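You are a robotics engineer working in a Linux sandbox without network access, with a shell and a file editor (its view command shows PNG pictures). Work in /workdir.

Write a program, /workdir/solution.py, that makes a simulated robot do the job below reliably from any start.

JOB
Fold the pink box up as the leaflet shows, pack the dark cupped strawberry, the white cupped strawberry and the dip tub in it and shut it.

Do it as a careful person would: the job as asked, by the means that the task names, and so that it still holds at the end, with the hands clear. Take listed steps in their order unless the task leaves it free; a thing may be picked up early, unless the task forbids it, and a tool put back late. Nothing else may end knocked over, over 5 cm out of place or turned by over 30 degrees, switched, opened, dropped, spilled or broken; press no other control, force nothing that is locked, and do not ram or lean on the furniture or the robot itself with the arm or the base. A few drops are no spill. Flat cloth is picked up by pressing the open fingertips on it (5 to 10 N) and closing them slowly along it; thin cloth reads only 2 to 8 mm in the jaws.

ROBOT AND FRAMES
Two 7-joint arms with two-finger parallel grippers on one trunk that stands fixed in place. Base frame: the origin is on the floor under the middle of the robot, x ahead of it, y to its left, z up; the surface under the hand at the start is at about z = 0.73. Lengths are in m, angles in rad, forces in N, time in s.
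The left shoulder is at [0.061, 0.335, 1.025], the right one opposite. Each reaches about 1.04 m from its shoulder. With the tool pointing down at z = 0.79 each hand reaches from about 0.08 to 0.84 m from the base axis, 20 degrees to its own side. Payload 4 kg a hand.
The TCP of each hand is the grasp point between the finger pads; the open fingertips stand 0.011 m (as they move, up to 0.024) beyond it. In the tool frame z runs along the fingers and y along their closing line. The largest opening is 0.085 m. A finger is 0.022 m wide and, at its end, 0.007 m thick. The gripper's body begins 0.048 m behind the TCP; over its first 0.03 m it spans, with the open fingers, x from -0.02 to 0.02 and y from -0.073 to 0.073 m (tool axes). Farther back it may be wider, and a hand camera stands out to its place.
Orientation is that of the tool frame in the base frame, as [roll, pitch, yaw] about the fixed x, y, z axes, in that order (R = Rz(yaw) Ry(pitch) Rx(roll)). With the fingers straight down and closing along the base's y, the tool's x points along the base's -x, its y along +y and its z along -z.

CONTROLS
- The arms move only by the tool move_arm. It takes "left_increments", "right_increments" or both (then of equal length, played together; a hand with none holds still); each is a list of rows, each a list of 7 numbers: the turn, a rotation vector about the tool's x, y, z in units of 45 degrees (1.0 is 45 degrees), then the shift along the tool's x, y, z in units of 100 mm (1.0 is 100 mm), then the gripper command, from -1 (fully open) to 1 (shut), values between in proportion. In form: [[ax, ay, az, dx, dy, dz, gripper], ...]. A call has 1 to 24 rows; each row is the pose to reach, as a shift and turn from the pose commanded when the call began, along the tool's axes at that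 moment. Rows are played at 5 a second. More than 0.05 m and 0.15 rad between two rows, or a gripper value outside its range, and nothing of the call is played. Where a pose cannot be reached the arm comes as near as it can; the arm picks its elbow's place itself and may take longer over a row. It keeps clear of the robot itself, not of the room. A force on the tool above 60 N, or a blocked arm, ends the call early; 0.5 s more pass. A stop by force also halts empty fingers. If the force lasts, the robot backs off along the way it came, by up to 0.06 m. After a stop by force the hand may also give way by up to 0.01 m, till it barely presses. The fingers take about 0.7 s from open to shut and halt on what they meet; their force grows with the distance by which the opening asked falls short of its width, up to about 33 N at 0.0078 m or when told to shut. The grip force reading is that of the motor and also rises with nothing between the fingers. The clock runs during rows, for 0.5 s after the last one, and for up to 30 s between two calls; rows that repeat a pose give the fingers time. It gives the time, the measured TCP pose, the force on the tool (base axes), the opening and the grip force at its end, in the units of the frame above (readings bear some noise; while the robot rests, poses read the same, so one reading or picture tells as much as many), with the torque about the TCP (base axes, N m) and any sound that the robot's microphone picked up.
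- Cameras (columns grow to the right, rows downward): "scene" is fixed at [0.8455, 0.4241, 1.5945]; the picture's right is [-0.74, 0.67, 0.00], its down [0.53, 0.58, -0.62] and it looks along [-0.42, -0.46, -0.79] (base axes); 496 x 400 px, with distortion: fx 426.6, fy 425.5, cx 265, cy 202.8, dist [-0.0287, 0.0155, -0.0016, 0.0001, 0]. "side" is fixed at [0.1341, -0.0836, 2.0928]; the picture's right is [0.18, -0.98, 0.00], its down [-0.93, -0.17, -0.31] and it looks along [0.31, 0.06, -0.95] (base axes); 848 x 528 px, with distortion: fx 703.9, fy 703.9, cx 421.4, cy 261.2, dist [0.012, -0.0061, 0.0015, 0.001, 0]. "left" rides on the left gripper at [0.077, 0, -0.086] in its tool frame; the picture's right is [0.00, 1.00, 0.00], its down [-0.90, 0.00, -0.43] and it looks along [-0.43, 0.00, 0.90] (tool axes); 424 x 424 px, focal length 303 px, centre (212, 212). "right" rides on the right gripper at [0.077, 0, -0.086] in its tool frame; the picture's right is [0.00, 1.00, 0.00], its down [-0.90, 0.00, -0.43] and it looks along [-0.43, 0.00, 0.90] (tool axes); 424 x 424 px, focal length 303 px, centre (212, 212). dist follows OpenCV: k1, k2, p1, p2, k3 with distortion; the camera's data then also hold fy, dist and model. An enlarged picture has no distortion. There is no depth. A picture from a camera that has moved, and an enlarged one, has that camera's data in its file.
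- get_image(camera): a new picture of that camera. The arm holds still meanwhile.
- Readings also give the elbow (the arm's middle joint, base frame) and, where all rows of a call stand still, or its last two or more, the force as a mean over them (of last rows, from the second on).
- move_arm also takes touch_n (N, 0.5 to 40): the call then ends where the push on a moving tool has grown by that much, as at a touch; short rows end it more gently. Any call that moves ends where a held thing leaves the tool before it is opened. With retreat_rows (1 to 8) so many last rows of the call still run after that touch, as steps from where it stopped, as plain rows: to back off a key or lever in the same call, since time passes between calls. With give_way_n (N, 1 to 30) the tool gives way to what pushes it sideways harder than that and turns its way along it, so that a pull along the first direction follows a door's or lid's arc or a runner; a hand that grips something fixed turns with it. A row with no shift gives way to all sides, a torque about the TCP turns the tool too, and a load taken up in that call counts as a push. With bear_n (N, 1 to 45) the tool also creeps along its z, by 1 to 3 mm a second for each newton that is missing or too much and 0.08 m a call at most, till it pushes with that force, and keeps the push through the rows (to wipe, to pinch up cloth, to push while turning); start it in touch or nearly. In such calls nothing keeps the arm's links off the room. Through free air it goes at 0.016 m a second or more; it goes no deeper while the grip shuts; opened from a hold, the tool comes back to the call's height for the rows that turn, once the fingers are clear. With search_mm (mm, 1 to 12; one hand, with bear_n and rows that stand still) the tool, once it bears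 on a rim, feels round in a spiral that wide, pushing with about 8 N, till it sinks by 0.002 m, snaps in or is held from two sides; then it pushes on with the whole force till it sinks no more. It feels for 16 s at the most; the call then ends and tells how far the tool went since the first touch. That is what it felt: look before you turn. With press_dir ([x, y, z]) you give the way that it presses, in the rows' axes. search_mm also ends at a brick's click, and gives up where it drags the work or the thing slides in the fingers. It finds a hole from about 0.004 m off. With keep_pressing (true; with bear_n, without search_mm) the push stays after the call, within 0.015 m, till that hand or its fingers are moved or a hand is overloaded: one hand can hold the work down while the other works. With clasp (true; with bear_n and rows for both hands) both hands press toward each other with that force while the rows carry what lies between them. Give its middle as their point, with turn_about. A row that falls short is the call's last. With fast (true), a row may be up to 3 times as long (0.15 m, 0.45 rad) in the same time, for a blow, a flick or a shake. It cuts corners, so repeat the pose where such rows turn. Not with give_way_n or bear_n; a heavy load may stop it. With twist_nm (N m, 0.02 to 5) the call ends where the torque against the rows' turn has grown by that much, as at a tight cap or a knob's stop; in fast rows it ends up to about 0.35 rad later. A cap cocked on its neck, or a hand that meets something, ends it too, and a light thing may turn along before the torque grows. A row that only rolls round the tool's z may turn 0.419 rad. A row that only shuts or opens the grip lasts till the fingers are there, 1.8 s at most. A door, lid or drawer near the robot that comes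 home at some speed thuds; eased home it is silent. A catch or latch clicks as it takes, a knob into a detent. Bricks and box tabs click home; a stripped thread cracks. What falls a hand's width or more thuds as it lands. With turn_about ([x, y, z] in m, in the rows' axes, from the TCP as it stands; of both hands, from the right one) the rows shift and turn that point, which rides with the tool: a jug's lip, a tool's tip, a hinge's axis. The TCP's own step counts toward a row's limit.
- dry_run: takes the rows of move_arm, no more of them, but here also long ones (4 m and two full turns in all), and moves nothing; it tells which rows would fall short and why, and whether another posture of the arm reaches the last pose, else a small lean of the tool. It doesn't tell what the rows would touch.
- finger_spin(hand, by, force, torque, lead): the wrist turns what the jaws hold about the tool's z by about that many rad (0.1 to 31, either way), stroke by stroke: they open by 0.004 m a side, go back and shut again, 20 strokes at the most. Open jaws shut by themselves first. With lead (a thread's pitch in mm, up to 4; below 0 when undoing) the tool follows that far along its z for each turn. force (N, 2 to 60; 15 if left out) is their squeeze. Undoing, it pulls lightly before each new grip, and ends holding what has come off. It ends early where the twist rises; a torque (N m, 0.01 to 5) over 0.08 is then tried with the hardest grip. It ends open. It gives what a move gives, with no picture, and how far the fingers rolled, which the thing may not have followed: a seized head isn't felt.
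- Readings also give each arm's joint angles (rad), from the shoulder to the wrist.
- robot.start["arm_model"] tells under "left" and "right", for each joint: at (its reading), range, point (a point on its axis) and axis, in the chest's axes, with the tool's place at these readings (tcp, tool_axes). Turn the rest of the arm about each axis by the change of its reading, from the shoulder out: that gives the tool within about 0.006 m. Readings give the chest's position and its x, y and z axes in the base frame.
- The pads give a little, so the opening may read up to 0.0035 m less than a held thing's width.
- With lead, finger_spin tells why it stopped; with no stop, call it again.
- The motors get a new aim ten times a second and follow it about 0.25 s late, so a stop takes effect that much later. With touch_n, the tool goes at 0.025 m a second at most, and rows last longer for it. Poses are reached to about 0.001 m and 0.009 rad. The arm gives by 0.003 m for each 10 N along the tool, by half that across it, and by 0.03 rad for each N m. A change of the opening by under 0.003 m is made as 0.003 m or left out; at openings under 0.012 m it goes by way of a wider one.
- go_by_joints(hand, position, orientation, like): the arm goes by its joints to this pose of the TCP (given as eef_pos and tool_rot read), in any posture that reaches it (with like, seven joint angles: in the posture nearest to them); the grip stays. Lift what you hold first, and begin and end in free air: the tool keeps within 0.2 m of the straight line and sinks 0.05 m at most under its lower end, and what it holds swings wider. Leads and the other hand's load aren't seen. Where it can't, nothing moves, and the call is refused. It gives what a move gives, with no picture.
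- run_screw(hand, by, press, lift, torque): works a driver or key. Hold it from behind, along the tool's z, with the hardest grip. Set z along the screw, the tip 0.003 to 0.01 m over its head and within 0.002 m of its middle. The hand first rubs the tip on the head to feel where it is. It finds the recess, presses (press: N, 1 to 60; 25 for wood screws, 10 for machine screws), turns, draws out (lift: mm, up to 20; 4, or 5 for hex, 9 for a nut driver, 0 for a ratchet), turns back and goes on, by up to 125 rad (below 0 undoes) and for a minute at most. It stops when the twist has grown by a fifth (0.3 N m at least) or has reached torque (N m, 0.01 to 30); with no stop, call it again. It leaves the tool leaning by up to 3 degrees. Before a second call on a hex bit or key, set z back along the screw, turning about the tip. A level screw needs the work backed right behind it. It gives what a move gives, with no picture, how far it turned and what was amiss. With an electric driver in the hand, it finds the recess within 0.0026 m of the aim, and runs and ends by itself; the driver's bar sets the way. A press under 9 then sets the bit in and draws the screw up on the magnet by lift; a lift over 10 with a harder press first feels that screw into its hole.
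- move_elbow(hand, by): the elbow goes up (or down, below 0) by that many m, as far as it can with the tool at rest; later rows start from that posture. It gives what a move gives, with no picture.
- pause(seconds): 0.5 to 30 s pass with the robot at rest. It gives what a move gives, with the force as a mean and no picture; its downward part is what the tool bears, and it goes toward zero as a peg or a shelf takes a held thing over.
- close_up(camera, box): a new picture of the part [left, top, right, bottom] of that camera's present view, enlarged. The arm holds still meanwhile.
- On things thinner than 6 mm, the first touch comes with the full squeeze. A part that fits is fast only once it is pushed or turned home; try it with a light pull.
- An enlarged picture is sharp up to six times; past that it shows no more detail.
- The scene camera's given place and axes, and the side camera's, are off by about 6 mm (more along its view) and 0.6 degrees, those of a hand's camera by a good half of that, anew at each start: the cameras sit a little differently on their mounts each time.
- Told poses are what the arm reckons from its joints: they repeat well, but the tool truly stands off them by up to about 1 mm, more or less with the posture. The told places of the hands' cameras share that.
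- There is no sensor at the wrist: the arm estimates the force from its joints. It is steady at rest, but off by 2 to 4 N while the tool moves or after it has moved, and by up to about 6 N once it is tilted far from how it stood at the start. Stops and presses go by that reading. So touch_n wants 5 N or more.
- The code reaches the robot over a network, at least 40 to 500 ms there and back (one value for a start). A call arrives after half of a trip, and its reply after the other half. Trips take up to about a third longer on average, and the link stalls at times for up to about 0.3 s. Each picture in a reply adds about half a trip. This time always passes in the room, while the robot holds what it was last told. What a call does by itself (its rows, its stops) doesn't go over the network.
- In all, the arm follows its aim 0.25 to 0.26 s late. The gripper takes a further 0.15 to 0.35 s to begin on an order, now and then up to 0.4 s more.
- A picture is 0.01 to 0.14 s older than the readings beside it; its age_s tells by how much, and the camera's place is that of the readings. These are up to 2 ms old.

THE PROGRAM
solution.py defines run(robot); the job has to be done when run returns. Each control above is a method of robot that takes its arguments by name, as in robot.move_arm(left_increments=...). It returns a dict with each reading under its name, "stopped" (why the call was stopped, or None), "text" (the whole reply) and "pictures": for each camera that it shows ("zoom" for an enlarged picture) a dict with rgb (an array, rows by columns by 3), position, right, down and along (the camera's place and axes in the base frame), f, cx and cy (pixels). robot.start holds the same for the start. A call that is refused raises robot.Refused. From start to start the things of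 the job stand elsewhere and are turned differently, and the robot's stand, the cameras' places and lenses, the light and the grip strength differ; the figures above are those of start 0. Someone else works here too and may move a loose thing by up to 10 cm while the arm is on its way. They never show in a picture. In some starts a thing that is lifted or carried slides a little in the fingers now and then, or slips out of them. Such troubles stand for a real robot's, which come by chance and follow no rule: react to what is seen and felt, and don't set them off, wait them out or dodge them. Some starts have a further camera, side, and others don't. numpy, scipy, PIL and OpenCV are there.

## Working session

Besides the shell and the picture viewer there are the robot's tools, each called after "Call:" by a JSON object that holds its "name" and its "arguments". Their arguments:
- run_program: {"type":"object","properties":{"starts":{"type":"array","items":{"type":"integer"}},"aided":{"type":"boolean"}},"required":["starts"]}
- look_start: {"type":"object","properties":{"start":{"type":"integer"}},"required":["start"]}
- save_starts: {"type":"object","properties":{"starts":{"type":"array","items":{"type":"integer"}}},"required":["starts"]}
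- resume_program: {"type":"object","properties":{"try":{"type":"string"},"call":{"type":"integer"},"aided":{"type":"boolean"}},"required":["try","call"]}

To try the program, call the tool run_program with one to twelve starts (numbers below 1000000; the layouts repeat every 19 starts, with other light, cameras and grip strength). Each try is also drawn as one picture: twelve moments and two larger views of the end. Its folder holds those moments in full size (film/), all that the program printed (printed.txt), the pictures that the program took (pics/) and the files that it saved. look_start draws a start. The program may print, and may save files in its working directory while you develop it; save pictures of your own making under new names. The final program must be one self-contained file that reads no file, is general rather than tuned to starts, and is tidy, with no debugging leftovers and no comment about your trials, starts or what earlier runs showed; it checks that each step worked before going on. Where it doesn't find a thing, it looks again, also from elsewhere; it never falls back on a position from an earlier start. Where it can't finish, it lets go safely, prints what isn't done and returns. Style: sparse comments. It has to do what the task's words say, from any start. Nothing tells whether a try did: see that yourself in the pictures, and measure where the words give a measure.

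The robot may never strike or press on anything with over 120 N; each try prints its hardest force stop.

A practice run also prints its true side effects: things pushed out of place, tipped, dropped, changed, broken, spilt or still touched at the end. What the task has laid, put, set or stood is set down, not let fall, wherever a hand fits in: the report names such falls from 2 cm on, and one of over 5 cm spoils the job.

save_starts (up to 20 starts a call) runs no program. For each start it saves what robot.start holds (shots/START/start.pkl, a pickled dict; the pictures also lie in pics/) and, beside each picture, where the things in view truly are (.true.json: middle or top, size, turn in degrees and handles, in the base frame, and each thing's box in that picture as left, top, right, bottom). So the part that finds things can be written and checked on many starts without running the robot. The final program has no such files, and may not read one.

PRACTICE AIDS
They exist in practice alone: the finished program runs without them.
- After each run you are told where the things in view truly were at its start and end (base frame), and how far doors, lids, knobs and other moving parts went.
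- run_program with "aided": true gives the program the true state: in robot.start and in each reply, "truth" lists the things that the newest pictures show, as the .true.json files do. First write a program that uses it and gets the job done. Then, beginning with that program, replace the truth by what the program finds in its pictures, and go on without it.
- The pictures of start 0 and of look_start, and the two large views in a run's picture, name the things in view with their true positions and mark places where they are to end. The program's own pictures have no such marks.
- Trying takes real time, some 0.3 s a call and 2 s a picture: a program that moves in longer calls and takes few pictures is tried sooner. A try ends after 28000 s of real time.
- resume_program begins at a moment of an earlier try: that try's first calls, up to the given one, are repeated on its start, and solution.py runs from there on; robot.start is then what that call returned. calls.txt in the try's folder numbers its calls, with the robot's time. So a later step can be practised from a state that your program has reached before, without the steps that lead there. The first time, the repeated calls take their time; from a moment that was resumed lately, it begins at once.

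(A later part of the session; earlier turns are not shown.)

```bash
cd /workdir && sed -n 1,420p dev/final.py
```

```text
"""Folds the pink box in the leaflet's order, packs two strawberries and the dip tub, and shuts it.

A jointed model of the blank is fitted to the hand cameras' pictures after every step. Folded card springs back,
so each crease is bent well beyond where it is to rest, while the other hand holds the base down.
Places on the box are (u, v, z) in mm from the middle of its base, with v toward the lid; angles are in degrees.
"""
import re
from contextlib import suppress

import cv2
import numpy as np
from scipy.optimize import least_squares
from scipy.spatial.transform import Rotation

TABLE = 0.730
HANDS = ('left', 'right')
OTHER = {'left': 'right', 'right': 'left'}
SHOULDER = {'left': np.array([0.061, 0.335, 1.025]), 'right': np.array([0.061, -0.335, 1.025])}
DOWN = np.diag([-1.0, 1.0, -1.0])


class Halt(Exception):
    """A move did not go as meant; the step can be tried again."""


class Stuck(Exception):
    """The job cannot go on."""


def vec(*a):
    return np.array(a, float)


def turn(x=0.0, y=0.0, z=0.0):
    return Rotation.from_rotvec([x, y, z], degrees=True).as_matrix()


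def sind(a):
    return np.sin(np.radians(a))


def cosd(a):
    return np.cos(np.radians(a))


def reach(w):
    """How far the fingertips stand beyond the TCP at opening w (mm)."""
    return np.sqrt(57.15 ** 2 - (w / 2 - 5.3) ** 2) - 32.9


def bearing(d):
    return np.degrees(np.arctan2(d[1], d[0]))


def heading(R, near):
    """Where the hand's camera stands about the upright, as the angle that lies nearest to near."""
    return (bearing((R[0, 0] - R[1, 1], R[1, 0] + R[0, 1])) - near + 180) % 360 - 180 + near


class Frame:
    """A place on the table; local coordinates are in mm, angles in degrees."""

    def __init__(self, x, y, yaw):
        self.x, self.y, self.yaw = x, y, yaw
        self.o, self.R = vec(x, y, TABLE), turn(z=yaw)

    def world(self, p):
        return self.o + np.asarray(p, float) @ self.R.T / 1000

    def local(self, p):
        return (np.asarray(p, float) - self.o) @ self.R * 1000

    def pose(self, tip, head, lean=(0, 0), w=0.0, off=(0, 0)):
        """Tool pose with its camera toward head and its body leaning along lean. The point
        that lies off from the middle of the fingertips (local axes, upright) comes to tip."""
        tilt = self.R @ turn(-lean[1], lean[0])
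        p = self.world(tip) - tilt @ vec(off[0], off[1], -reach(w)) / 1000
        return p, tilt @ turn(z=head - 180) @ DOWN, w


def apart(a, b):
    return np.linalg.norm(a.o - b.o) * 1000


def wrist(pose):
    return pose[0] - pose[1][:, 2] * 0.31


def in_reach(h, pose):
    """The pose, leaned about its fingertips to or from the shoulder as far as the arm's reach asks."""
    p, R, w = pose
    tip = p + R[:, 2] * reach(w) / 1000
    for _ in range(25):
        arm = wrist((p, R)) - SHOULDER[h]
        if 0.275 < np.linalg.norm(arm) < 0.705:
            break
        R = turn(*vec(arm[1], -arm[0], 0) / np.hypot(*arm[:2]) * np.sign(np.linalg.norm(arm) - 0.5)) @ R
        p = tip - R[:, 2] * reach(w) / 1000
    return p, R, w


class Arms:
    """Moves the hands through poses (position, axes, opening in mm), keeping track of what is commanded."""

    def __init__(self, robot):
        self.robot, self.last, self.pressing = robot, robot.start, {}
        self.aim = {h: (*self.pose(h), self.opening(h)) for h in HANDS}

    def pose(self, h):
        return (np.array(self.last[h + '_eef_pos']),
                Rotation.from_euler('xyz', self.last[h + '_tool_rot']).as_matrix())

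    def opening(self, h):
        return self.last[h + '_opening'] * 1000

    def holds(self, h):
        return self.opening(h) > self.aim[h][2] + 1

    def force(self, h):
        return np.array(self.last[h + '_contact_force'])

    def rows(self, h, way, step, spin):
        p, R, w = self.aim[h]
        out = []
        for p1, R1, w1 in way:
            rv = Rotation.from_matrix(R.T @ R1).as_rotvec()
            n = int(np.ceil(max(np.linalg.norm(p1 - p) * 1000 / step, np.linalg.norm(rv) / spin, 1) - 1e-6))
            out += [(p + (p1 - p) * t, R @ Rotation.from_rotvec(rv * t).as_matrix(), w + (w1 - w) * t)
                    for t in np.arange(1, n + 1) / n]
            p, R, w = p1, R1, w1
        return out

    def increments(self, h, way):
        p0, R0, _ = self.aim[h]
        return [np.r_[Rotation.from_matrix(R0.T @ R).as_rotvec(degrees=True) / 45, R0.T @ (p - p0) * 10,
                      np.clip(1 - 2 * w / 85, -1, 1)].tolist() for p, R, w in way]

    def move(self, step=30, spin=0.145, carrying=False, **args):
        """Takes each named hand through its list of poses. True if touch_n ended the move."""
        ways = {h: self.rows(h, args.pop(h), step, spin) for h in HANDS if h in args}
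        done, n = 0, max(map(len, ways.values()))
        while done < n:
            part = {h: (way + way[-1:] * n)[done:min(done + 24, n)] for h, way in ways.items()}
            increments = {h + '_increments': self.increments(h, way) for h, way in part.items()}
            self.last = self.robot.move_arm(**increments, **args)
            why = self.last['stopped'] or ''.join(re.findall(r'out of reach.*', self.last['text'])[:1])
            if not why:
                self.aim.update({h: way[-1] for h, way in part.items()})
                done += 24
                continue
            row = int((re.findall(r'row (\d+)', why) or [1])[0])
            wanted = {**self.aim, **{h: way[min(row, len(way)) - 1] for h, way in part.items()}}
            touched = 'as much as was asked' in why
            # A stop makes the measured poses the commanded ones, which takes the press off a holding hand.
            eased = [h for h in self.pressing if h not in ways and self.force(h)[2] < 20]
            for h in HANDS:
                p, R = self.pose(h)
                if touched and h in ways:
                    line = wanted[h][0] - self.aim[h][0]
                    p, R = self.aim[h][0] + line * (line @ (p - self.aim[h][0])) / (line @ line + 1e-12), wanted[h][1]
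                if h in ways or h in eased or h not in self.pressing:
                    self.aim[h] = p, R, wanted[h][2]
            if eased:
                self.move(step=10, **{h: [wanted[h]] * 2 for h in eased})
            if touched:
                return True
            miss = max(np.linalg.norm(self.aim[h][0] - wanted[h][0]) for h in ways)
            if not ('left the tool' in why and not carrying or 'out of reach' in why and miss < 0.004):
                raise Halt(why)
            rest = {h: way[done + row:] for h, way in ways.items() if way[done + row:]}
            return bool(rest) and self.move(step, spin, carrying, **rest, **args)
        return False

    def both(self, pairs, step):
        self.move(step, **{h: [pair[h] for pair in pairs] for h in HANDS})

    def swing(self, h, like):
        """Brings the arm into the posture nearest to these joint angles; the hand comes back to where it is."""
        p, R, w = self.aim[h]
        with suppress(self.robot.Refused):
            self.last = self.robot.go_by_joints(hand=h, position=p.tolist(), like=like,
                                                orientation=Rotation.from_matrix(R).as_euler('xyz').tolist())
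            if self.last['stopped']:
                self.aim[h] = (*self.pose(h), w)

    def straighten(self, h):
        """Puts the elbow back on top, out of the other arm's way, and turns back a shoulder that has flipped over."""
        q = self.last[h + '_joint angles']
        if q[1] < 0 and abs(q[2]) > np.pi / 2 and self.aim[h][0][2] > TABLE + 0.25:
            self.swing(h, [q[0] % (2 * np.pi) - np.pi, -q[1], q[2] % (2 * np.pi) - np.pi, *q[3:]])
        side = np.cross(wrist(self.aim[h]) - SHOULDER[h], (0, 0, 1))
        if abs((self.last[h + '_elbow'] - SHOULDER[h]) @ side) > 0.11 * np.linalg.norm(side):
            with suppress(self.robot.Refused):
                self.last = self.robot.move_elbow(hand=h, by=0.2)

    def wait(self, seconds):
        self.last = self.robot.pause(seconds=seconds)

    def tip(self, h, frame):
        p, R = self.pose(h)
        return frame.local(p + R[:, 2] * reach(self.opening(h)) / 1000)

    def route(self, h, goal, height):
        """Poses that lead up to a height, across (turning the way the wrist allows) and down to goal."""
        p0, R0, w0 = self.aim[h]
        p1, R1, w1 = goal
        roll = np.degrees(self.last[h + '_joint angles'][6]) * (1 if h == 'right' else -1)
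        h0 = heading(R0, bearing(wrist(self.aim[h]) - self.last[h + '_elbow']) + roll)
        h1 = heading(R1, bearing(wrist(goal) - SHOULDER[h]))
        tilt0, tilt1 = (Rotation.from_matrix(R @ DOWN.T @ turn(z=180 - a)).as_rotvec() for R, a in ((R0, h0), (R1, h1)))
        a, b = (vec(p[0], p[1], max(p[2], TABLE + height / 1000)) for p in (p0, p1))
        n = int(max(abs(h1 - h0) / 8, np.linalg.norm(b - a) / 0.045, np.linalg.norm(tilt1 - tilt0) / 0.1)) + 1
        way = [(a, R0, w0)] if a[2] > p0[2] + 0.002 else []
        for t in np.arange(1, n + 1) / n:
            R = Rotation.from_rotvec(tilt0 + (tilt1 - tilt0) * t).as_matrix() @ turn(z=h0 + (h1 - h0) * t - 180) @ DOWN
            way.append((a + (b - a) * t, R, w1))
        return [in_reach(h, pose) for pose in way + [goal, goal]]

    def go(self, height=110, carrying=False, **goals):
        self.move(step=48, carrying=carrying, **{h: self.route(h, goal, height) for h, goal in goals.items()})

    def lower(self, h, pose, **args):
        """Goes to a pose where nothing should be in the way, feeling for it."""
        if self.move(touch_n=14, **{h: [pose]}, **args):
            raise Halt('something is in the way')


def band(v0, v1, half0, half1=None):
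    half1 = half1 or half0
    return [(-half0, v0), (half0, v0), (half1, v1), (-half1, v1)]


def blank():
    """The panels as they lie flat: name -> (parent, a point on the crease, direction away from it, outline)."""
    panels = {
        'base': (None, (0, 0), (0, 1), band(-76.5, 76.5, 91.5)),
        'front': ('base', (0, -76.5), (0, -1), band(-76.5, -125.7, 93)),
        'rim': ('front', (0, -125.7), (0, -1), band(-125.7, -132.4, 89.5)),
        'inner': ('rim', (0, -132.4), (0, -1), band(-132.4, -180.5, 89, 86)),
        'back': ('base', (0, 76.5), (0, 1), band(76.5, 125.8, 91.5)),
        'lid': ('back', (0, 125.8), (0, 1), band(125.8, 269, 87)),
        'flap': ('lid', (0, 269), (0, 1), band(269, 309, 81.5, 70.5)),
    }
    for su, name in SIDES.items():
        outline = band(-73.2, 73.2, 24.65) + vec(116.15, 0)
        panels[name + ' side'] = ('base', (su * 91.5, 0), (su, 0), outline * (su, 1))
        for sv, end, ear in ((-1, 133.2, ' front ear'), (1, 129.7, ' back ear')):
            outline = vec((94.5, 73.2), (139.3, 73.2), (139.3, end - 19), (129.3, end), (94.5, end))
            panels[name + ear] = (name + ' side', (0, sv * 73.2), (0, sv), outline * (su, sv))
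        outline = vec((87, 131), (95, 133), (102, 137), (110, 145), (118, 156), (128.5, 176), (128.5, 246), (87, 261))
        panels[name + ' wing'] = ('lid', (su * 87, 0), (su, 0), outline * (su, 1))
    return panels


SIDES = {-1: 'left', 1: 'right'}
PANELS = blank()


def faces(angles, eye):
    """Outlines (box frame) of the panels' faces that an eye sees, with the creases at these angles."""
    placed, outlines = {None: (np.eye(3), vec(0, 0, 1.5))}, []
    for name, (parent, crease, out, outline) in PANELS.items():
        R, t = placed[parent]
        if angles.get(name):
            fold = turn(out[1] * angles[name], -out[0] * angles[name])
            R, t = R @ fold, t + R @ (np.eye(3) - fold)[:, :2] @ crease
        placed[name] = R, t
        points = np.asarray(outline) @ R[:, :2].T + t
        outlines.append(points + 1.5 * R[:, 2] * np.sign((eye - points[0]) @ R[:, 2]))
    return outlines


class View:
    """A picture, with the error of its camera's mount (mm, degrees; camera axes)."""

    def __init__(self, picture, mount=None):
        self.picture, self.mount = picture, np.zeros(6) if mount is None else mount
        self.eye = np.array(picture['position'])
        self.axes = np.array([picture[k] for k in ('right', 'down', 'along')])
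        rgb = np.asarray(picture['rgb'], np.float32)
        self.red, self.light = rgb[..., 0] - rgb[..., 1], np.log(rgb.mean(2) + 8)
        r, g, b = np.moveaxis(np.log(cv2.GaussianBlur(rgb, (0, 0), 1.3) + 8), 2, 0)
        self.green, self.redness = np.log(rgb[..., 1] + 16), np.log((rgb[..., 0] + 16) / (rgb[..., 1] + 16))
        magenta, lit = (r + b) / 2 - g, g > np.log(45)
        magenta -= np.percentile(cv2.blur(magenta, (7, 7))[lit], 2)
        # 1 on the pink card, -1 on the table, 0 on what may hide either.
        self.card = np.float32((magenta > 0.2) & (r > np.log(55))) - ((magenta < 0.06) & lit)

    def project(self, points):
        c = self.picture
        q = (points - self.eye) @ self.axes.T @ turn(*self.mount[3:]).T + self.mount[:3] / 1000
        x, y = np.moveaxis(q[..., :2] / np.maximum(q[..., 2:], 0.02), -1, 0)
        if c.get('dist') is not None:
            r2 = np.minimum(x * x + y * y, 1)
            x, y = vec(x, y) * (1 + r2 * (c['dist'][0] + r2 * c['dist'][1]))
        return np.stack([c['f'] * x + c['cx'], c.get('fy', c['f']) * y + c['cy']], -1) - 0.5

    def read(self, image, pixels, outside=0.0):
        grid = np.float32(pixels).reshape(len(pixels), -1, 2)
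        return cv2.remap(image, grid, None, cv2.INTER_LINEAR, borderValue=outside).reshape(pixels.shape[:-1])

    def cover(self, box, angles):
        mask = np.zeros(self.card.shape, np.uint8)
        for outline in faces(angles, box.local(self.eye)):
            cv2.fillConvexPoly(mask, np.int32(self.project(box.world(outline)) * 16), 1, shift=4)
        return np.float32(cv2.morphologyEx(mask, cv2.MORPH_CLOSE, np.ones((5, 5))))

    def mismatch(self, box, angles):
        """How many pixels show table where the model is, or card where it is not, away from its edge."""
        cover = cv2.blur(self.cover(box, angles), (5, 5))
        return np.sum((cover > 0.99) & (self.card < 0)) + np.sum((cover < 0.01) & (self.card > 0))

    def edges(self, box, angles, span):
        """Pairs points on the model's silhouette with the card's edge within span pixels."""
        outlines = faces(angles, box.local(self.eye))
        corners = np.concatenate(outlines)
        first = np.cumsum([0] + [len(o) for o in outlines])
        ends = np.concatenate([np.roll(np.arange(a, b), -1) for a, b in zip(first, first[1:])])
        mix = []
        for i, j in enumerate(ends):
            n = int(np.linalg.norm(corners[j] - corners[i]) / 7)
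            mix += [np.bincount((i, j), (1 - t, t), len(corners)) for t in (np.arange(n) + 0.5) / max(n, 1)]
        mix = np.array(mix)
        at = self.project(box.world(mix @ corners))
        start = np.argmax((mix > 0) & (mix[:, ends] > 0), 1)
        along = self.project(box.world(corners[ends[start]])) - self.project(box.world(corners[start]))
        along /= np.linalg.norm(along, axis=1, keepdims=True) + 1e-9
        cover = self.cover(box, angles)
        normal = along[:, ::-1] * (1, -1)
        side = self.read(cover, at - 2.5 * normal, np.nan) - self.read(cover, at + 2.5 * normal, np.nan)
        keep = np.abs(side) > 0.9
        mix, at, along, normal = mix[keep], at[keep], along[keep], normal[keep] * np.sign(side[keep, None])
        if not keep.any():
            return mix, at, normal, 0
        steps = np.arange(-span - 1, span + 1.1, 0.5)
        line = at[:, None] + steps[:, None] * normal[:, None]
        red = np.mean([self.read(self.red, line + k * along[:, None], np.nan) for k in range(-2, 3)], 0)
        drop = np.nan_to_num(red[:, :-4] - red[:, 4:])
        near = abs(np.arange(drop.shape[1]) - np.argmax(drop, 1)[:, None]) <= 3
        weight = np.maximum(drop - drop.max(1, keepdims=True) / 2, 0) * near
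        found = at + normal * (weight @ steps[2:-2] / (weight.sum(1) + 1e-9))[:, None]
        inside, outside = (self.read(self.card, found + k * normal) for k in (-3, 3))
        good = (drop.max(1) > 8) & (inside > 0.5) & (outside < 0.5)
        return mix[good], found[good], normal[good], len(at)


def fit(views, box, angles, free=(), mounts=(), spans=(12, 6, 3)):
    """Fits the box's place, the free creases and the listed mounts to the card's edges.
    Gives place, angles and the share of the silhouette that was found where it belongs."""
    def unpack(x):
        for i, mount in enumerate(mounts):
            mount[:] = x[3 + len(free) + 6 * i:][:6]
        return (Frame(box.x + x[0] / 1000, box.y + x[1] / 1000, box.yaw + x[2]),
                {**angles, **{name: angles.get(name, 0) + a for name, a in zip(free, x[3:])}})

    def misses(x):
        frame, now = unpack(x)
        gaps = []
        for view, (mix, found, normal, _) in zip(views, pairs):
            points = frame.world(mix @ np.concatenate(faces(now, frame.local(view.eye))))
            gaps.append(((view.project(points) - found) * normal).sum(1))
        return np.concatenate(gaps)

    def cost(x):
        gaps = misses(x) * 4 / span
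        return np.r_[np.sign(gaps) * np.sqrt(np.log1p(gaps ** 2)) * span / 4, x / spread]

    spread = np.r_[30, 30, 10, [5] * len(free), [4, 4, 4, 0.4, 0.4, 0.4] * len(mounts)]
    x = np.concatenate([np.zeros(3 + len(free)), *mounts])
    for span in spans:
        pairs = [view.edges(*unpack(x), span) for view in views]
        x = least_squares(cost, x, x_scale=spread, max_nfev=12).x
    hits = np.split(np.abs(misses(x)) < 1.5, np.cumsum([len(p[0]) for p in pairs]))
    return (*unpack(x), min(hit.sum() / max(p[3], 40) for hit, p in zip(hits, pairs)))


def search(views, around, angles, far, yaws):
    """The place within far mm and these turns where the model covers most card and least table."""
    points, chance = [], np.random.default_rng(0)
    for o in faces(angles, vec(0, 0, 1000)):
        for b, c in zip(o[1:], o[2:]):
            count = round(np.linalg.norm(np.cross(b - o[0], c - o[0])) / 400)
            points += list(chance.dirichlet((1, 1, 1), count) @ (o[0], b, c))
    for shifts, turns in ((np.arange(-far, far + 1, 14.0), yaws), (np.arange(-12, 13, 3.0), np.arange(-6, 7, 2))):
        grid = np.stack(np.meshgrid(shifts, shifts, [0]), -1).reshape(-1, 1, 3) / 1000
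        frames = [Frame(around.x, around.y, around.yaw + a) for a in turns]
        score = np.array([sum(v.read(v.card, v.project(f.world(points) + grid)).sum(1) for v in views) for f in frames])
        i, j = np.unravel_index(np.argmax(score), score.shape)
        around = Frame(*(around.o + grid[j, 0])[:2], frames[i].yaw)
    return around


def measure(view, box, angles, names):
    """As fit, but first tries each named crease at all its angles, with a leaning to the one expected."""
    for name in names:
        def merit(a):
            return -view.mismatch(box, {**angles, name: a}) - 1.5 * abs(a - angles[name])

        angles = {**angles, name: max(np.arange(-70 if 'ear' in name else 0, 111, 5.0), key=merit)}
    return fit([view], box, angles, list(names))


def blur(image, sigma):
    return cv2.GaussianBlur(image, (0, 0), sigma)


def shifted(image, x, y):
    return cv2.warpAffine(image, np.float32([[1, 0, -x], [0, 1, -y]]), image.shape[::-1], borderValue=np.nan)


def top_view(view, image, around, z, far):
    """The picture laid on the plane at height z, one pixel a millimetre."""
    steps = np.arange(-far, far + 1.0)
    return view.read(image, view.project(around.world(np.stack(np.meshgrid(steps, steps, [z]), -1)[:, :, 0])), np.nan)


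def peak(score, around):
    row, column = np.unravel_index(np.argmax(np.nan_to_num(score)), score.shape)
    far = len(score) // 2
    return Frame(*around.world((column - far, row - far, 0))[:2], around.yaw), score[row, column], (row, column)
```

```bash
cd /workdir && sed -n 420,830p dev/final.py
```

```text
    return Frame(*around.world((column - far, row - far, 0))[:2], around.yaw), score[row, column], (row, column)


def find_tubs(view, around, far):
    """Finds the tub's pale lid by its edge and the red ring that is printed on it."""
    def rings(image, radii):
        top = blur(top_view(view, image, around, 35, far + 28), 0.8)
        return np.array([[shifted(top, r * cosd(a), r * sind(a)) for a in range(0, 360, 15)] for r in radii])

    def stands_out(step, inside, outside, grain):
        return np.clip(step / (abs(inside - outside) + abs(inside - np.roll(inside, 1, 0)) + grain), -1, 1).mean(0)

    inside, on, outside, beyond = rings(view.green, (15.5, 18.5, 21.5, 27))
    score = 0.35 * stands_out((inside + outside) / 2 - on, inside, outside, 0.01)
    score += 0.3 * stands_out(outside - beyond, inside, outside, 0.05)
    inside, on, outside = rings(view.redness, (15.5, 18.5, 21.5))
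    score += 0.35 * stands_out(on - np.maximum(inside, outside), inside, outside, 0.008)
    tub, best, _ = peak(blur(score, 0.6), around)
    return [tub] if best > 0.34 else []


def ovals(view, around, far, yaws):
    """How much of a cup's oval about each place is darker within than without, or of another tint."""
    light, red, card = (top_view(view, image, around, 18, far + 32) for image in (view.green, view.redness, view.card))
    light, body, ground = blur(light, 0.8), blur(red, 2.5), blur(red, 1.2)
    sign = np.where(blur(card, 1.5) > 0.5, -1.0, 1.0)

    def step(yaw, a):
        def at(image, r):
            return shifted(image, *(turn(z=yaw) @ ((26 + r) * cosd(a), (21 + r) * sind(a), 0))[:2])

        darker, tinted = at(light, 2) - at(light, -2), (at(body, -5) - at(ground, 3)) * at(sign, 5)
        return np.clip(np.maximum(darker / 0.5, tinted / 0.2), 0, 1)

    return blur(np.max([np.mean([step(yaw, a) for a in range(0, 360, 15)], 0) for yaw in yaws], 0), 1)[32:-32, 32:-32]


def find_berries(view, around, far, least=0.63):
    """The cupped berries in sight, darkest first; each frame's x runs along its berry, across the stripes."""
    score, found = ovals(view, around, far, range(0, 180, 30)), []
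    radius, tubs = np.hypot(*np.mgrid[-32:33, -32:33]), find_tubs(view, around, far + 20)
    for _ in range(8):
        berry, best, (row, column) = peak(score, around)
        cv2.circle(score, (int(column), int(row)), 30, 0, -1)
        if not best > least - 0.07:
            break
        light, red = (blur(top_view(view, image, berry, 30, 32), 0.8) for image in (view.green, view.redness))
        slopes = [(dx + 1j * dy)[radius < 14] for dy, dx in (np.gradient(light / 4), np.gradient(red))]
        grain = sum((s * s / (abs(s * s) + 1e-4)).mean() for s in slopes) / 2
        if not abs(grain) > 0.19 or any(apart(tub, berry) < 32 for tub in tubs):
            continue
        berry = Frame(berry.x, berry.y, berry.yaw + np.angle(grain, deg=True) / 2)
        berry, best, _ = peak(ovals(view, berry, 8, [0]), berry)
        darkness = 5 * red[radius < 14].mean() - np.median(light[radius < 14]) + np.nanmedian(light[radius > 30])
        if best > least:
            found.append((-darkness, len(found), berry))
    return [berry for *_, berry in sorted(found)]


def find_lumps(view, box, known):
    """What else lies in the box, such as a thing that has tipped over; the bare floor shows no fine detail."""
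    top, found = top_view(view, view.green, box, 18, 90), []
    floor = np.pad(np.ones((111, 157)), ((32, 38), (12, 12)))
    for _ in range(3):
        for thing in known + found:
            cv2.circle(floor, tuple(int(x) + 90 for x in box.local(thing.o)[:2]), 34, 0, -1)
        lump, share, _ = peak(cv2.blur((abs(blur(top, 1) - blur(top, 2.5)) > 0.06) * floor, (37, 37)), box)
        found += [lump] * int(share > 0.2)
    return found


# Where the wrists come nearest to and farthest from their shoulders while they work on the box.
WRISTS = {'left': ((-135, 70, 330), (-114, 330, 400), (25, 590, 240), (25, -60, 520), (200, 25, 410)),
          'right': ((-135, -70, 330), (140, -90, 340), (15, 37, 310))}


def room_map(views, box):
    """How far (mm) each place, in 4 mm cells from (0, -600), lies from whatever is not seen to be bare table."""
    cells = np.stack(np.meshgrid(np.arange(250), np.arange(300), [0]), -1)[:, :, 0] * 0.004 + (0, -0.6, TABLE)
    bare = np.uint8(np.any([view.read(view.card, view.project(cells)) < -0.9 for view in views], 0))
    for outline in faces({}, vec(0, 0, 1000)):
        cv2.fillConvexPoly(bare, np.int32((box.world(outline)[:, :2] + (0, 0.6)) * 250 + 0.5), 1)
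    bare = cv2.morphologyEx(cv2.medianBlur(bare, 3), cv2.MORPH_CLOSE, np.ones((5, 5)))
    return (cv2.distanceTransform(bare, cv2.DIST_L2, 5) - cv2.distanceTransform(1 - bare, cv2.DIST_L2, 5)) * 4


def best_place(room, box):
    """A place nearby with room for the fingers all round and both arms in reach; None if the box's own will do."""
    rim = np.concatenate([np.linspace(a, b, int(np.linalg.norm(a - b) / 25), endpoint=False)
                          for o in faces({}, vec(0, 0, 1000)) for a, b in zip(o, np.roll(o, 1, 0))])
    weight = np.where(rim[:, 0] < -80, 0.03, 0.5)

    def cost(frame, shifts):
        cells = np.float32((frame.world(rim)[:, :2] + shifts[:, None, :2] + (0, 0.6)) * 250)
        total = np.maximum(32 - cv2.remap(room, cells, None, cv2.INTER_LINEAR), 0) ** 2 @ weight
        for h, points in WRISTS.items():
            far = np.linalg.norm(frame.world(points) + shifts[:, None] - SHOULDER[h], axis=2) * 1000
            total += (4 * np.maximum(298 - far, 0) ** 2 + 0.3 * np.maximum(far - 695, 0) ** 2).sum(1)
        return total + (shifts ** 2).sum(1) * 1e4 + 0.1 * (frame.yaw - box.yaw) ** 2

    steps = np.arange(-0.14, 0.141, 0.008)
    shifts = np.stack(np.meshgrid(steps, steps, [0]), -1).reshape(-1, 3)
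    frames = [Frame(box.x, box.y, yaw) for yaw in range(-15, 26, 5)]
    costs = np.array([cost(frame, shifts) for frame in frames])
    i, j = np.unravel_index(np.argmin(costs), costs.shape)
    if cost(box, np.zeros((1, 3)))[0] > costs[i, j] + 400:
        return Frame(*(box.o + shifts[j])[:2], frames[i].yaw)
    return None


def hold(arms, box, h, at, head, lean):
    """Presses the shut fingertips on the card with up to 38 N and no sideways push."""
    tip = vec(*at, 3 + 9 * sind(np.hypot(*lean)))

    def pose(shift):
        return box.pose(tip + shift, head, lean)

    arms.go(**{h: pose((0, 0, 58))})
    arms.straighten(h)
    arms.lower(h, pose((0, 0, 4)))
    arms.pressing[h] = pose((0, 0, 0))
    back = box.local(SHOULDER[h])[:2] - at
    shift = vec(*back / np.linalg.norm(back) * 3, -15)
    for _ in range(2):
        arms.move(step=6, **{h: [pose(shift)] * 3})
        force = box.R.T @ arms.force(h)
        if force[2] < 8:
            raise Halt('nothing under the holding hand')
        shift[:2] += np.clip(force[:2] * 0.5, -4, 4)
        shift *= min(38 / force[2], 34 / np.linalg.norm(shift))
    arms.move(step=6, **{h: [pose(shift)] * 2})


def let_go(arms):
    for h in list(arms.pressing):
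        p, R, w = arms.pressing.pop(h)
        with suppress(Halt, arms.robot.Refused):
            arms.move(step=8, **{h: [(p, R, w), (p, R, w), (p + (0, 0, 0.012), R, w)]})


def back_off(arms):
    """Opens the working hands a little where they grip, and draws them up."""
    for h in [h for h in HANDS if h not in arms.pressing]:
        p, R, _ = arms.aim[h]
        w = min(85, arms.opening(h) + 12 * (arms.last[h + '_gripper_force'] > 3))
        with suppress(Halt, arms.robot.Refused):
            arms.move(**{h: [(p, R, w)]})
            arms.move(step=10, **{h: [in_reach(h, (p + (0, 0, 0.03), R, w))]})


def slide(arms, box, goal):
    """Both hands press lightly on the card and take it along to goal."""
    def at(t, z):
        frame = Frame(*(box.o + (goal.o - box.o) * t)[:2], box.yaw + (goal.yaw - box.yaw) * t)
        return {'left': in_reach('left', frame.pose((15, 190, z), 90, (0, 12))),
                'right': in_reach('right', frame.pose((0, -15, z), 270, (0, -12)))}

    arms.go(**at(0, 58))
    arms.both([at(0, 12), at(0, 4), at(0, -1), at(0, -1)], 12)
    arms.both([at(t, -1) for t in np.linspace(0, 1, 16)], 8)
    arms.both([at(1, 4), at(1, 12), at(1, 58)], 15)


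def raise_side(arms, box, h, su, push, wary):
    """Lifts a flat side by friction on its edge (with push), takes it anew from below and bends it far over."""
    length, low, depth = 49.3, -1.3, 11

    def pad(r, z, w=45.0):
        return box.pose((su * (91.5 + r), 35, z), 90, (su * 4.5, 0), w, (su * w / 2, 0))

    arms.go(**{h: pad(length + 5, 58, 75)})
    if push:
        arms.lower(h, pad(length + 5, 8, 75))
        # Where the table ends just beyond the card, the finger has to come in above its edge.
        z = 1 if wary else low
        way = [pad(length + 4, z + 0.6, 75), pad(length + 1, z, 75), pad(length - 1, z, 75)]
        arms.move(step=4, touch_n=35, **{h: way + [pad(length - 4, low, 75)] * 2})
        edge = su * arms.tip(h, box)[0] - 91.5 + 37.5
        way = [pad(edge - push / 2, low, 75), pad(edge - push, low, 75)]
        for a in range(0, 56, 6):
            r = edge - push * np.interp(a, (20, 50), (1, 0.5))
            way.append(pad(r * cosd(a), low + r * sind(a), 75))
        arms.move(**{h: way})
        way = [pad(length * cosd(30) + 2, length * sind(50), 70), pad(length + 3, length * sind(35), 55)]
        arms.move(step=12, **{h: way})
    way = [pad(length + 3, 2, 55), pad(length, 2, 55)]
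    for a in range(26, 91, 8):
        overlap, w = np.interp(a, (26, 66), (20, depth)), np.interp(a, (55, 90), (55, 45))
        way.append(pad(length * cosd(a) + 1.5 * sind(a), max(2, length * sind(a) + 1.5 - overlap), w))
    r = length - depth
    over = [pad(r * cosd(a) + 1.5 * sind(a), r * sind(a) + 1.5 - 1.5 * cosd(a)) for a in np.linspace(90, 171, 9)[1:]]
    arms.move(step=12, **{h: way + over})
    # The ears meet the base and resist, so the arm gives; this makes up for it.
    for _ in range(2):
        miss = np.clip(pad(-39, 15)[0] - arms.pose(h)[0], -0.006, 0.006)
        arms.move(step=4, **{h: [(arms.aim[h][0] + miss, *over[-1][1:])] * 2})
    arms.wait(4)
    arms.move(**{h: over[-2::-2] + [pad(10, r + 2), pad(14, length + 12)]})


def turn_ear(arms, box, h, su, sv, head, start):
    """Sweeps the shut fingers round an ear's upright hinge."""
    def at(a, z=10):
        along, normal = vec(-su * sind(a), sv * cosd(a)), vec(su * cosd(a), sv * sind(a))
        half = 7 * abs(normal[0]) + 11 * abs(normal[1])
        tip = vec(su * 92.5, sv * 73.2) + along * 40 + normal * (half + 1.5)
        return in_reach(h, box.pose((*tip, z), head, normal * np.interp(a, (70, 110), (0, 12))))

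    arms.go(**{h: at(start, 60)})
    arms.lower(h, at(start))
    arms.move(step=16, **{h: [at(a) for a in np.linspace(start + 20, 158, 18)]})
    arms.wait(3)
    arms.move(step=16, **{h: [at(a) for a in np.linspace(158, 75, 5)[1:]] + [at(75, 62)]})


def nudge_side(arms, box, h, su, deep):
    def at(u, z):
        return in_reach(h, box.pose((su * u, -50, z), 270))

    arms.go(70, **{h: at(116, 60)})
    arms.move(step=10, **{h: [at(116, 34), at(101, 34)] + [at(96 - deep, 34)] * 3 + [at(110, 36), at(112, 62)]})


def raise_front(arms, box, h, push):
    """Lifts the front panel by friction on its far edge, in three strokes as its creases give."""
    out, length, low = vec(0, -1), 103.5, -1.3

    def pad(r, z, tilt, w=82.0):
        return box.pose((0, -76.5 - r, z + 7 * sind(tilt) - 0.6), 360, out * tilt, w, out * w / 2)

    def arc(top, overlap, tilt):
        way = [pad(edge + 4, low + 0.6, tilt), pad(edge + 1, low, tilt), pad(edge - push, low, tilt)]
        for a in np.r_[0:15:2, 15:top + 1:4]:
            r = edge - push * np.interp(a, (40, 85), (1, 0))
            way.append(pad(r * cosd(a), low + max(0, r * sind(a) - overlap), tilt, np.interp(a, (50, 85), (82, 45))))
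        return way

    arms.go(**{h: pad(length + 4, 50, 3.5)})
    arms.lower(h, pad(length + 4, 6, 3.5))
    way = [pad(length + 3, low + 0.6, 3.5), pad(length + 1, low, 3.5)] + [pad(length - 5, low, 3.5)] * 2
    arms.move(step=5, **{h: way})
    edge = -76.5 - arms.tip(h, box)[1] + 41
    arms.move(step=8, **{h: arc(35, 0, 3.5)[2:] + [pad(edge + 4, 45, 6), pad(edge + 4, 12, 6)]})
    arms.move(step=8, **{h: arc(47, 1, 6)})
    arms.move(step=16, **{h: [pad(edge * cosd(35) + 6, 66, 8), pad(edge + 4, 35, 8), pad(edge + 4, 10, 8)]})
    arms.move(step=10, **{h: arc(91, 10, 8)})
    arms.wait(2)
    arms.move(step=16, **{h: [pad(r, z, 8, 45) for r, z in ((30, 92), (60, 88), (90, 88))]})


def roll_front(arms, box, h):
    """Pushes the front panel up and over the ears, and pinches its two walls together."""
    def inner(v, z, w=0.0):
        return box.pose((0, v, z), 360, w=w, off=(0, w / 2))

    def outer(w, z=3.5):
        return box.pose((0, -78, z), 360, w=w, off=(0, -w / 2))

    arms.go(**{h: inner(-179, 90)})
    way = [inner(-179, 52)] + [inner(-85 - 103.5 * cosd(a), max(52, 103.5 * sind(a) - 19)) for a in range(35, 91, 5)]
    way += [inner(-85 + 45 * sind(a), 56 + 29 * cosd(a)) for a in range(10, 91, 10)]
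    arms.move(step=16, **{h: way})
    arms.move(step=3, **{h: [inner(-40, 56, 48)]})
    way = [inner(-41, 42, 48), inner(-43, 32, 44), inner(-45, 24, 40), inner(-47, 13, 38), inner(-48, 3.5, 36)]
    arms.move(step=4, **{h: way})
    arms.move(step=1.5, **{h: [outer(28), outer(18), outer(8)]})
    for w in (0, 8, 20):
        arms.move(**{h: [(*outer(9)[:2], w)]})
    arms.move(step=10, **{h: [(*outer(9, 70)[:2], 20)]})


def press_rim(arms, box, h):
    """Presses the tabs into their slots. True if they click, or if the rim stands as low as they let it."""
    arms.go(70, **{h: box.pose((0, -72, 62), 360)})
    arms.move(step=4, **{h: [box.pose((0, -72, 38), 360)]})
    home = 'click' in arms.last['text'] or 48 < arms.tip(h, box)[2] < 52
    arms.move(step=8, **{h: [box.pose((0, -72, 70), 360)]})
    return home


def on_lid(wall, lid, s, d=0.0):
    """(v, z) of the point s along the lid from its crease and d below its middle plane."""
    slope = wall + lid
    return vec(76.5 + 49.3 * cosd(wall) + s * cosd(slope) - d * sind(slope),
               1.5 + 49.3 * sind(wall) + s * sind(slope) + d * cosd(slope))


def on_flap(box, u, wall, lid, flap, r, w=0.0):
    """Tool pose in the plane of the flap, with the fingertips r from its crease."""
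    v, z = on_lid(wall, lid, 143.2 + r * cosd(flap), r * sind(flap))
    return box.pose((u, v, z), 360, (0, 90 - wall - lid - flap), w)


def pinch(arms, h, pose):
    arms.move(step=12, **{h: [pose] * 2})
    arms.move(**{h: [(*pose[:2], 0)] * 3})
    if not 1 < arms.opening(h) < 6:
        raise Halt('the card is not between the fingers')


def scoop_lid(arms, box, h, push):
    """Lifts the flat lid by friction on its edge till a gap stays under it, and slips a finger into that."""
    length, low = 232.5, -1.3

    def pad(r, a=0.0, z=low, lean=4.5, w=75.0):
        return box.pose((25, 76.5 + r * cosd(a), z + r * sind(a)), 360, (0, lean), w, (0, w / 2))

    arms.go(**{h: pad(length + 5, 0, 50)})
    arms.lower(h, pad(length + 5, 0, 6))
    arms.move(step=5, **{h: [pad(length + 4, 0, low + 0.6), pad(length + 1)] + [pad(length - 4)] * 2})
    edge = arms.tip(h, box)[1] - 76.5 + 37.5
    arms.move(step=10, **{h: [pad(edge - push - max(0, a - 16) / 6, a) for a in np.r_[0:4, 4:33:2]]})
    way = [pad(edge - push + 14 - a / 2, a) for a in range(28, 7, -4)]
    arms.move(step=14, **{h: way + [pad(edge + 10, 0, 16, 45, 60)]})
    arms.move(step=6, **{h: [pad(edge + 6, 0, 6, 45, 60)] * 2 + [pad(edge - 10, 0, 6, 45, 60)]})
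    way = [pad(edge - 10 - 12 * t * t, 22 * t, 6 - 7 * t, 45 + 17 * t, 60 - 20 * t) for t in np.linspace(0, 1, 14)]
    arms.move(step=10, **{h: way})


def raise_lid(arms, box, h, wall, lid, push):
    """Takes the lid by its flap and stands the back wall up; merely pushed, the lid's own crease would give instead."""
    def at(angles, r=18, w=0.0):
        return on_flap(box, 25, *angles, 0, r, w)

    start, up, rest = (wall, lid), (86, 20), (38, 12)
    if wall + lid < 22:
        scoop_lid(arms, box, h, push)
        start = (11, 19)
    else:
        arms.go(270, **{h: at(start, 65, 40)})
    pinch(arms, h, at(start, 18, 30))
    arms.move(step=16, carrying=True, **{h: [at(a) for a in np.linspace(start, up, 20)]})
    arms.wait(4)
    arms.move(step=16, carrying=True, **{h: [at(a) for a in np.linspace(up, rest, 12)]})
    arms.move(**{h: [at(rest, 18, 30)]})
    arms.move(step=15, **{h: [at(rest, 65, 30)]})


def fold_wing(arms, box, h, su, wall, lid, wing):
    """Pinches a wing from the top of the raised lid and turns it about its crease."""
    def at(a, s=106, w=0.0):
        crease = vec(-su * cosd(a), sind(a)) * 27
        return box.pose((su * 87, *on_lid(wall, lid, s)), 360 - su * a, (0, 90 - wall - lid), w, crease)

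    arms.go(240, **{h: at(wing, 200, 44)})
    pinch(arms, h, at(wing, 106, 44))
    arms.move(carrying=True, **{h: [at(a) for a in np.r_[np.linspace(wing, 100, 16), np.linspace(100, 49, 8)]]})
    arms.move(**{h: [at(49, 106, 20)]})
    arms.move(step=15, **{h: [at(49, 200, 20)]})


def fold_flap(arms, box, h, wall, lid, flap):
    """Pinches the flap and folds it over; the lid swings back meanwhile, which keeps the hand above the box."""
    def at(angles, r=16, w=0.0):
        return on_flap(box, -58, *angles, r, w)

    start, low, bent, rest = (wall, lid, flap), (4, 10, 115), (4, 10, 142), (18, 16, 85)
    arms.go(240, **{h: at(start, 65, 44)})
    pinch(arms, h, at(start, 16, 44))
    way = [at(a) for a in np.r_[np.linspace(start, low, 18), np.linspace(low, bent, 6)]]
    arms.move(step=16, carrying=True, **{h: way})
    arms.wait(4)
    arms.move(step=16, carrying=True, **{h: [at(a) for a in np.linspace(bent, rest, 10)]})
    arms.move(**{h: [at(rest, 16, 20)]})
    arms.move(step=15, **{h: [at(rest, 60, 20)]})


def push_lid(arms, box, h):
    """Pushes the lid up from behind till the back wall stands."""
    def behind(wall, lid, lean):
        m = min(lean, 90 - wall - lid)
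        v, z = on_lid(wall, lid, 143.2, -1.5) - 22 * vec(sind(m), cosd(m))
        return box.pose((0, v, z), 90, (0, lean), off=(0, -11))

    arms.go(230, **{h: box.pose((0, 300, 55), 90, (0, 30), off=(0, -11))})
    arms.move(step=14, **{h: [behind(a, 16, np.interp(a, (10, 50, 90), (35, 20, 10))) for a in range(10, 91, 4)]})
    arms.move(step=12, **{h: [behind(90, a, 10) for a in range(20, 37, 4)]})
    arms.wait(4)
    way = [behind(90 - a, 36 - a / 2, 10) for a in range(8, 49, 8)]
    arms.move(step=20, **{h: way + [box.pose((0, 250, 200), 90, (0, 10))] * 2})


def at_thing(frame, z, width, spare=-6):
    return (*in_reach('right', frame.pose((0, 0, z), 0, w=width))[:2], width + spare)


def grasp(arms, thing, width, z):
    arms.move(right=[at_thing(thing, 60, width, 16)] * 2)
    arms.lower('right', at_thing(thing, z, width, 16))
    arms.move(right=[at_thing(thing, z, width)])
    if abs(arms.opening('right') - width) > 4:
        raise Halt('the grip does not fit')


def set_down(arms, width, z):
    """Lowers what the hand still holds till it stands, and lets go."""
    p, R, w = arms.aim['right']
    if arms.holds('right'):
        arms.move(touch_n=6, carrying=True, right=[(vec(*p[:2], TABLE + (z - 2 + reach(width)) / 1000), R, w)])
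    p, R, _ = arms.aim['right']
    arms.move(right=[(p, R, width + 12)])
    arms.move(step=15, right=[(p + (0, 0, 0.07), R, width + 12)])


def tuck_wings(arms, box, wall, lid):
    """Each hand folds a wing in with its front finger and pushes the lid on with its rear one."""
    def at(wall, lid, u, w, ahead=0.0, deepest=24.0):
        poses = {}
        for h, su in (('left', 1), ('right', -1)):
            lean = (14, 4) if su > 0 else (np.interp(u, (100, 128), (-14, -6)), np.interp(u, (100, 128), (-4, -8)))
            across = vec(-su * sind(20), cosd(20), 0)
```

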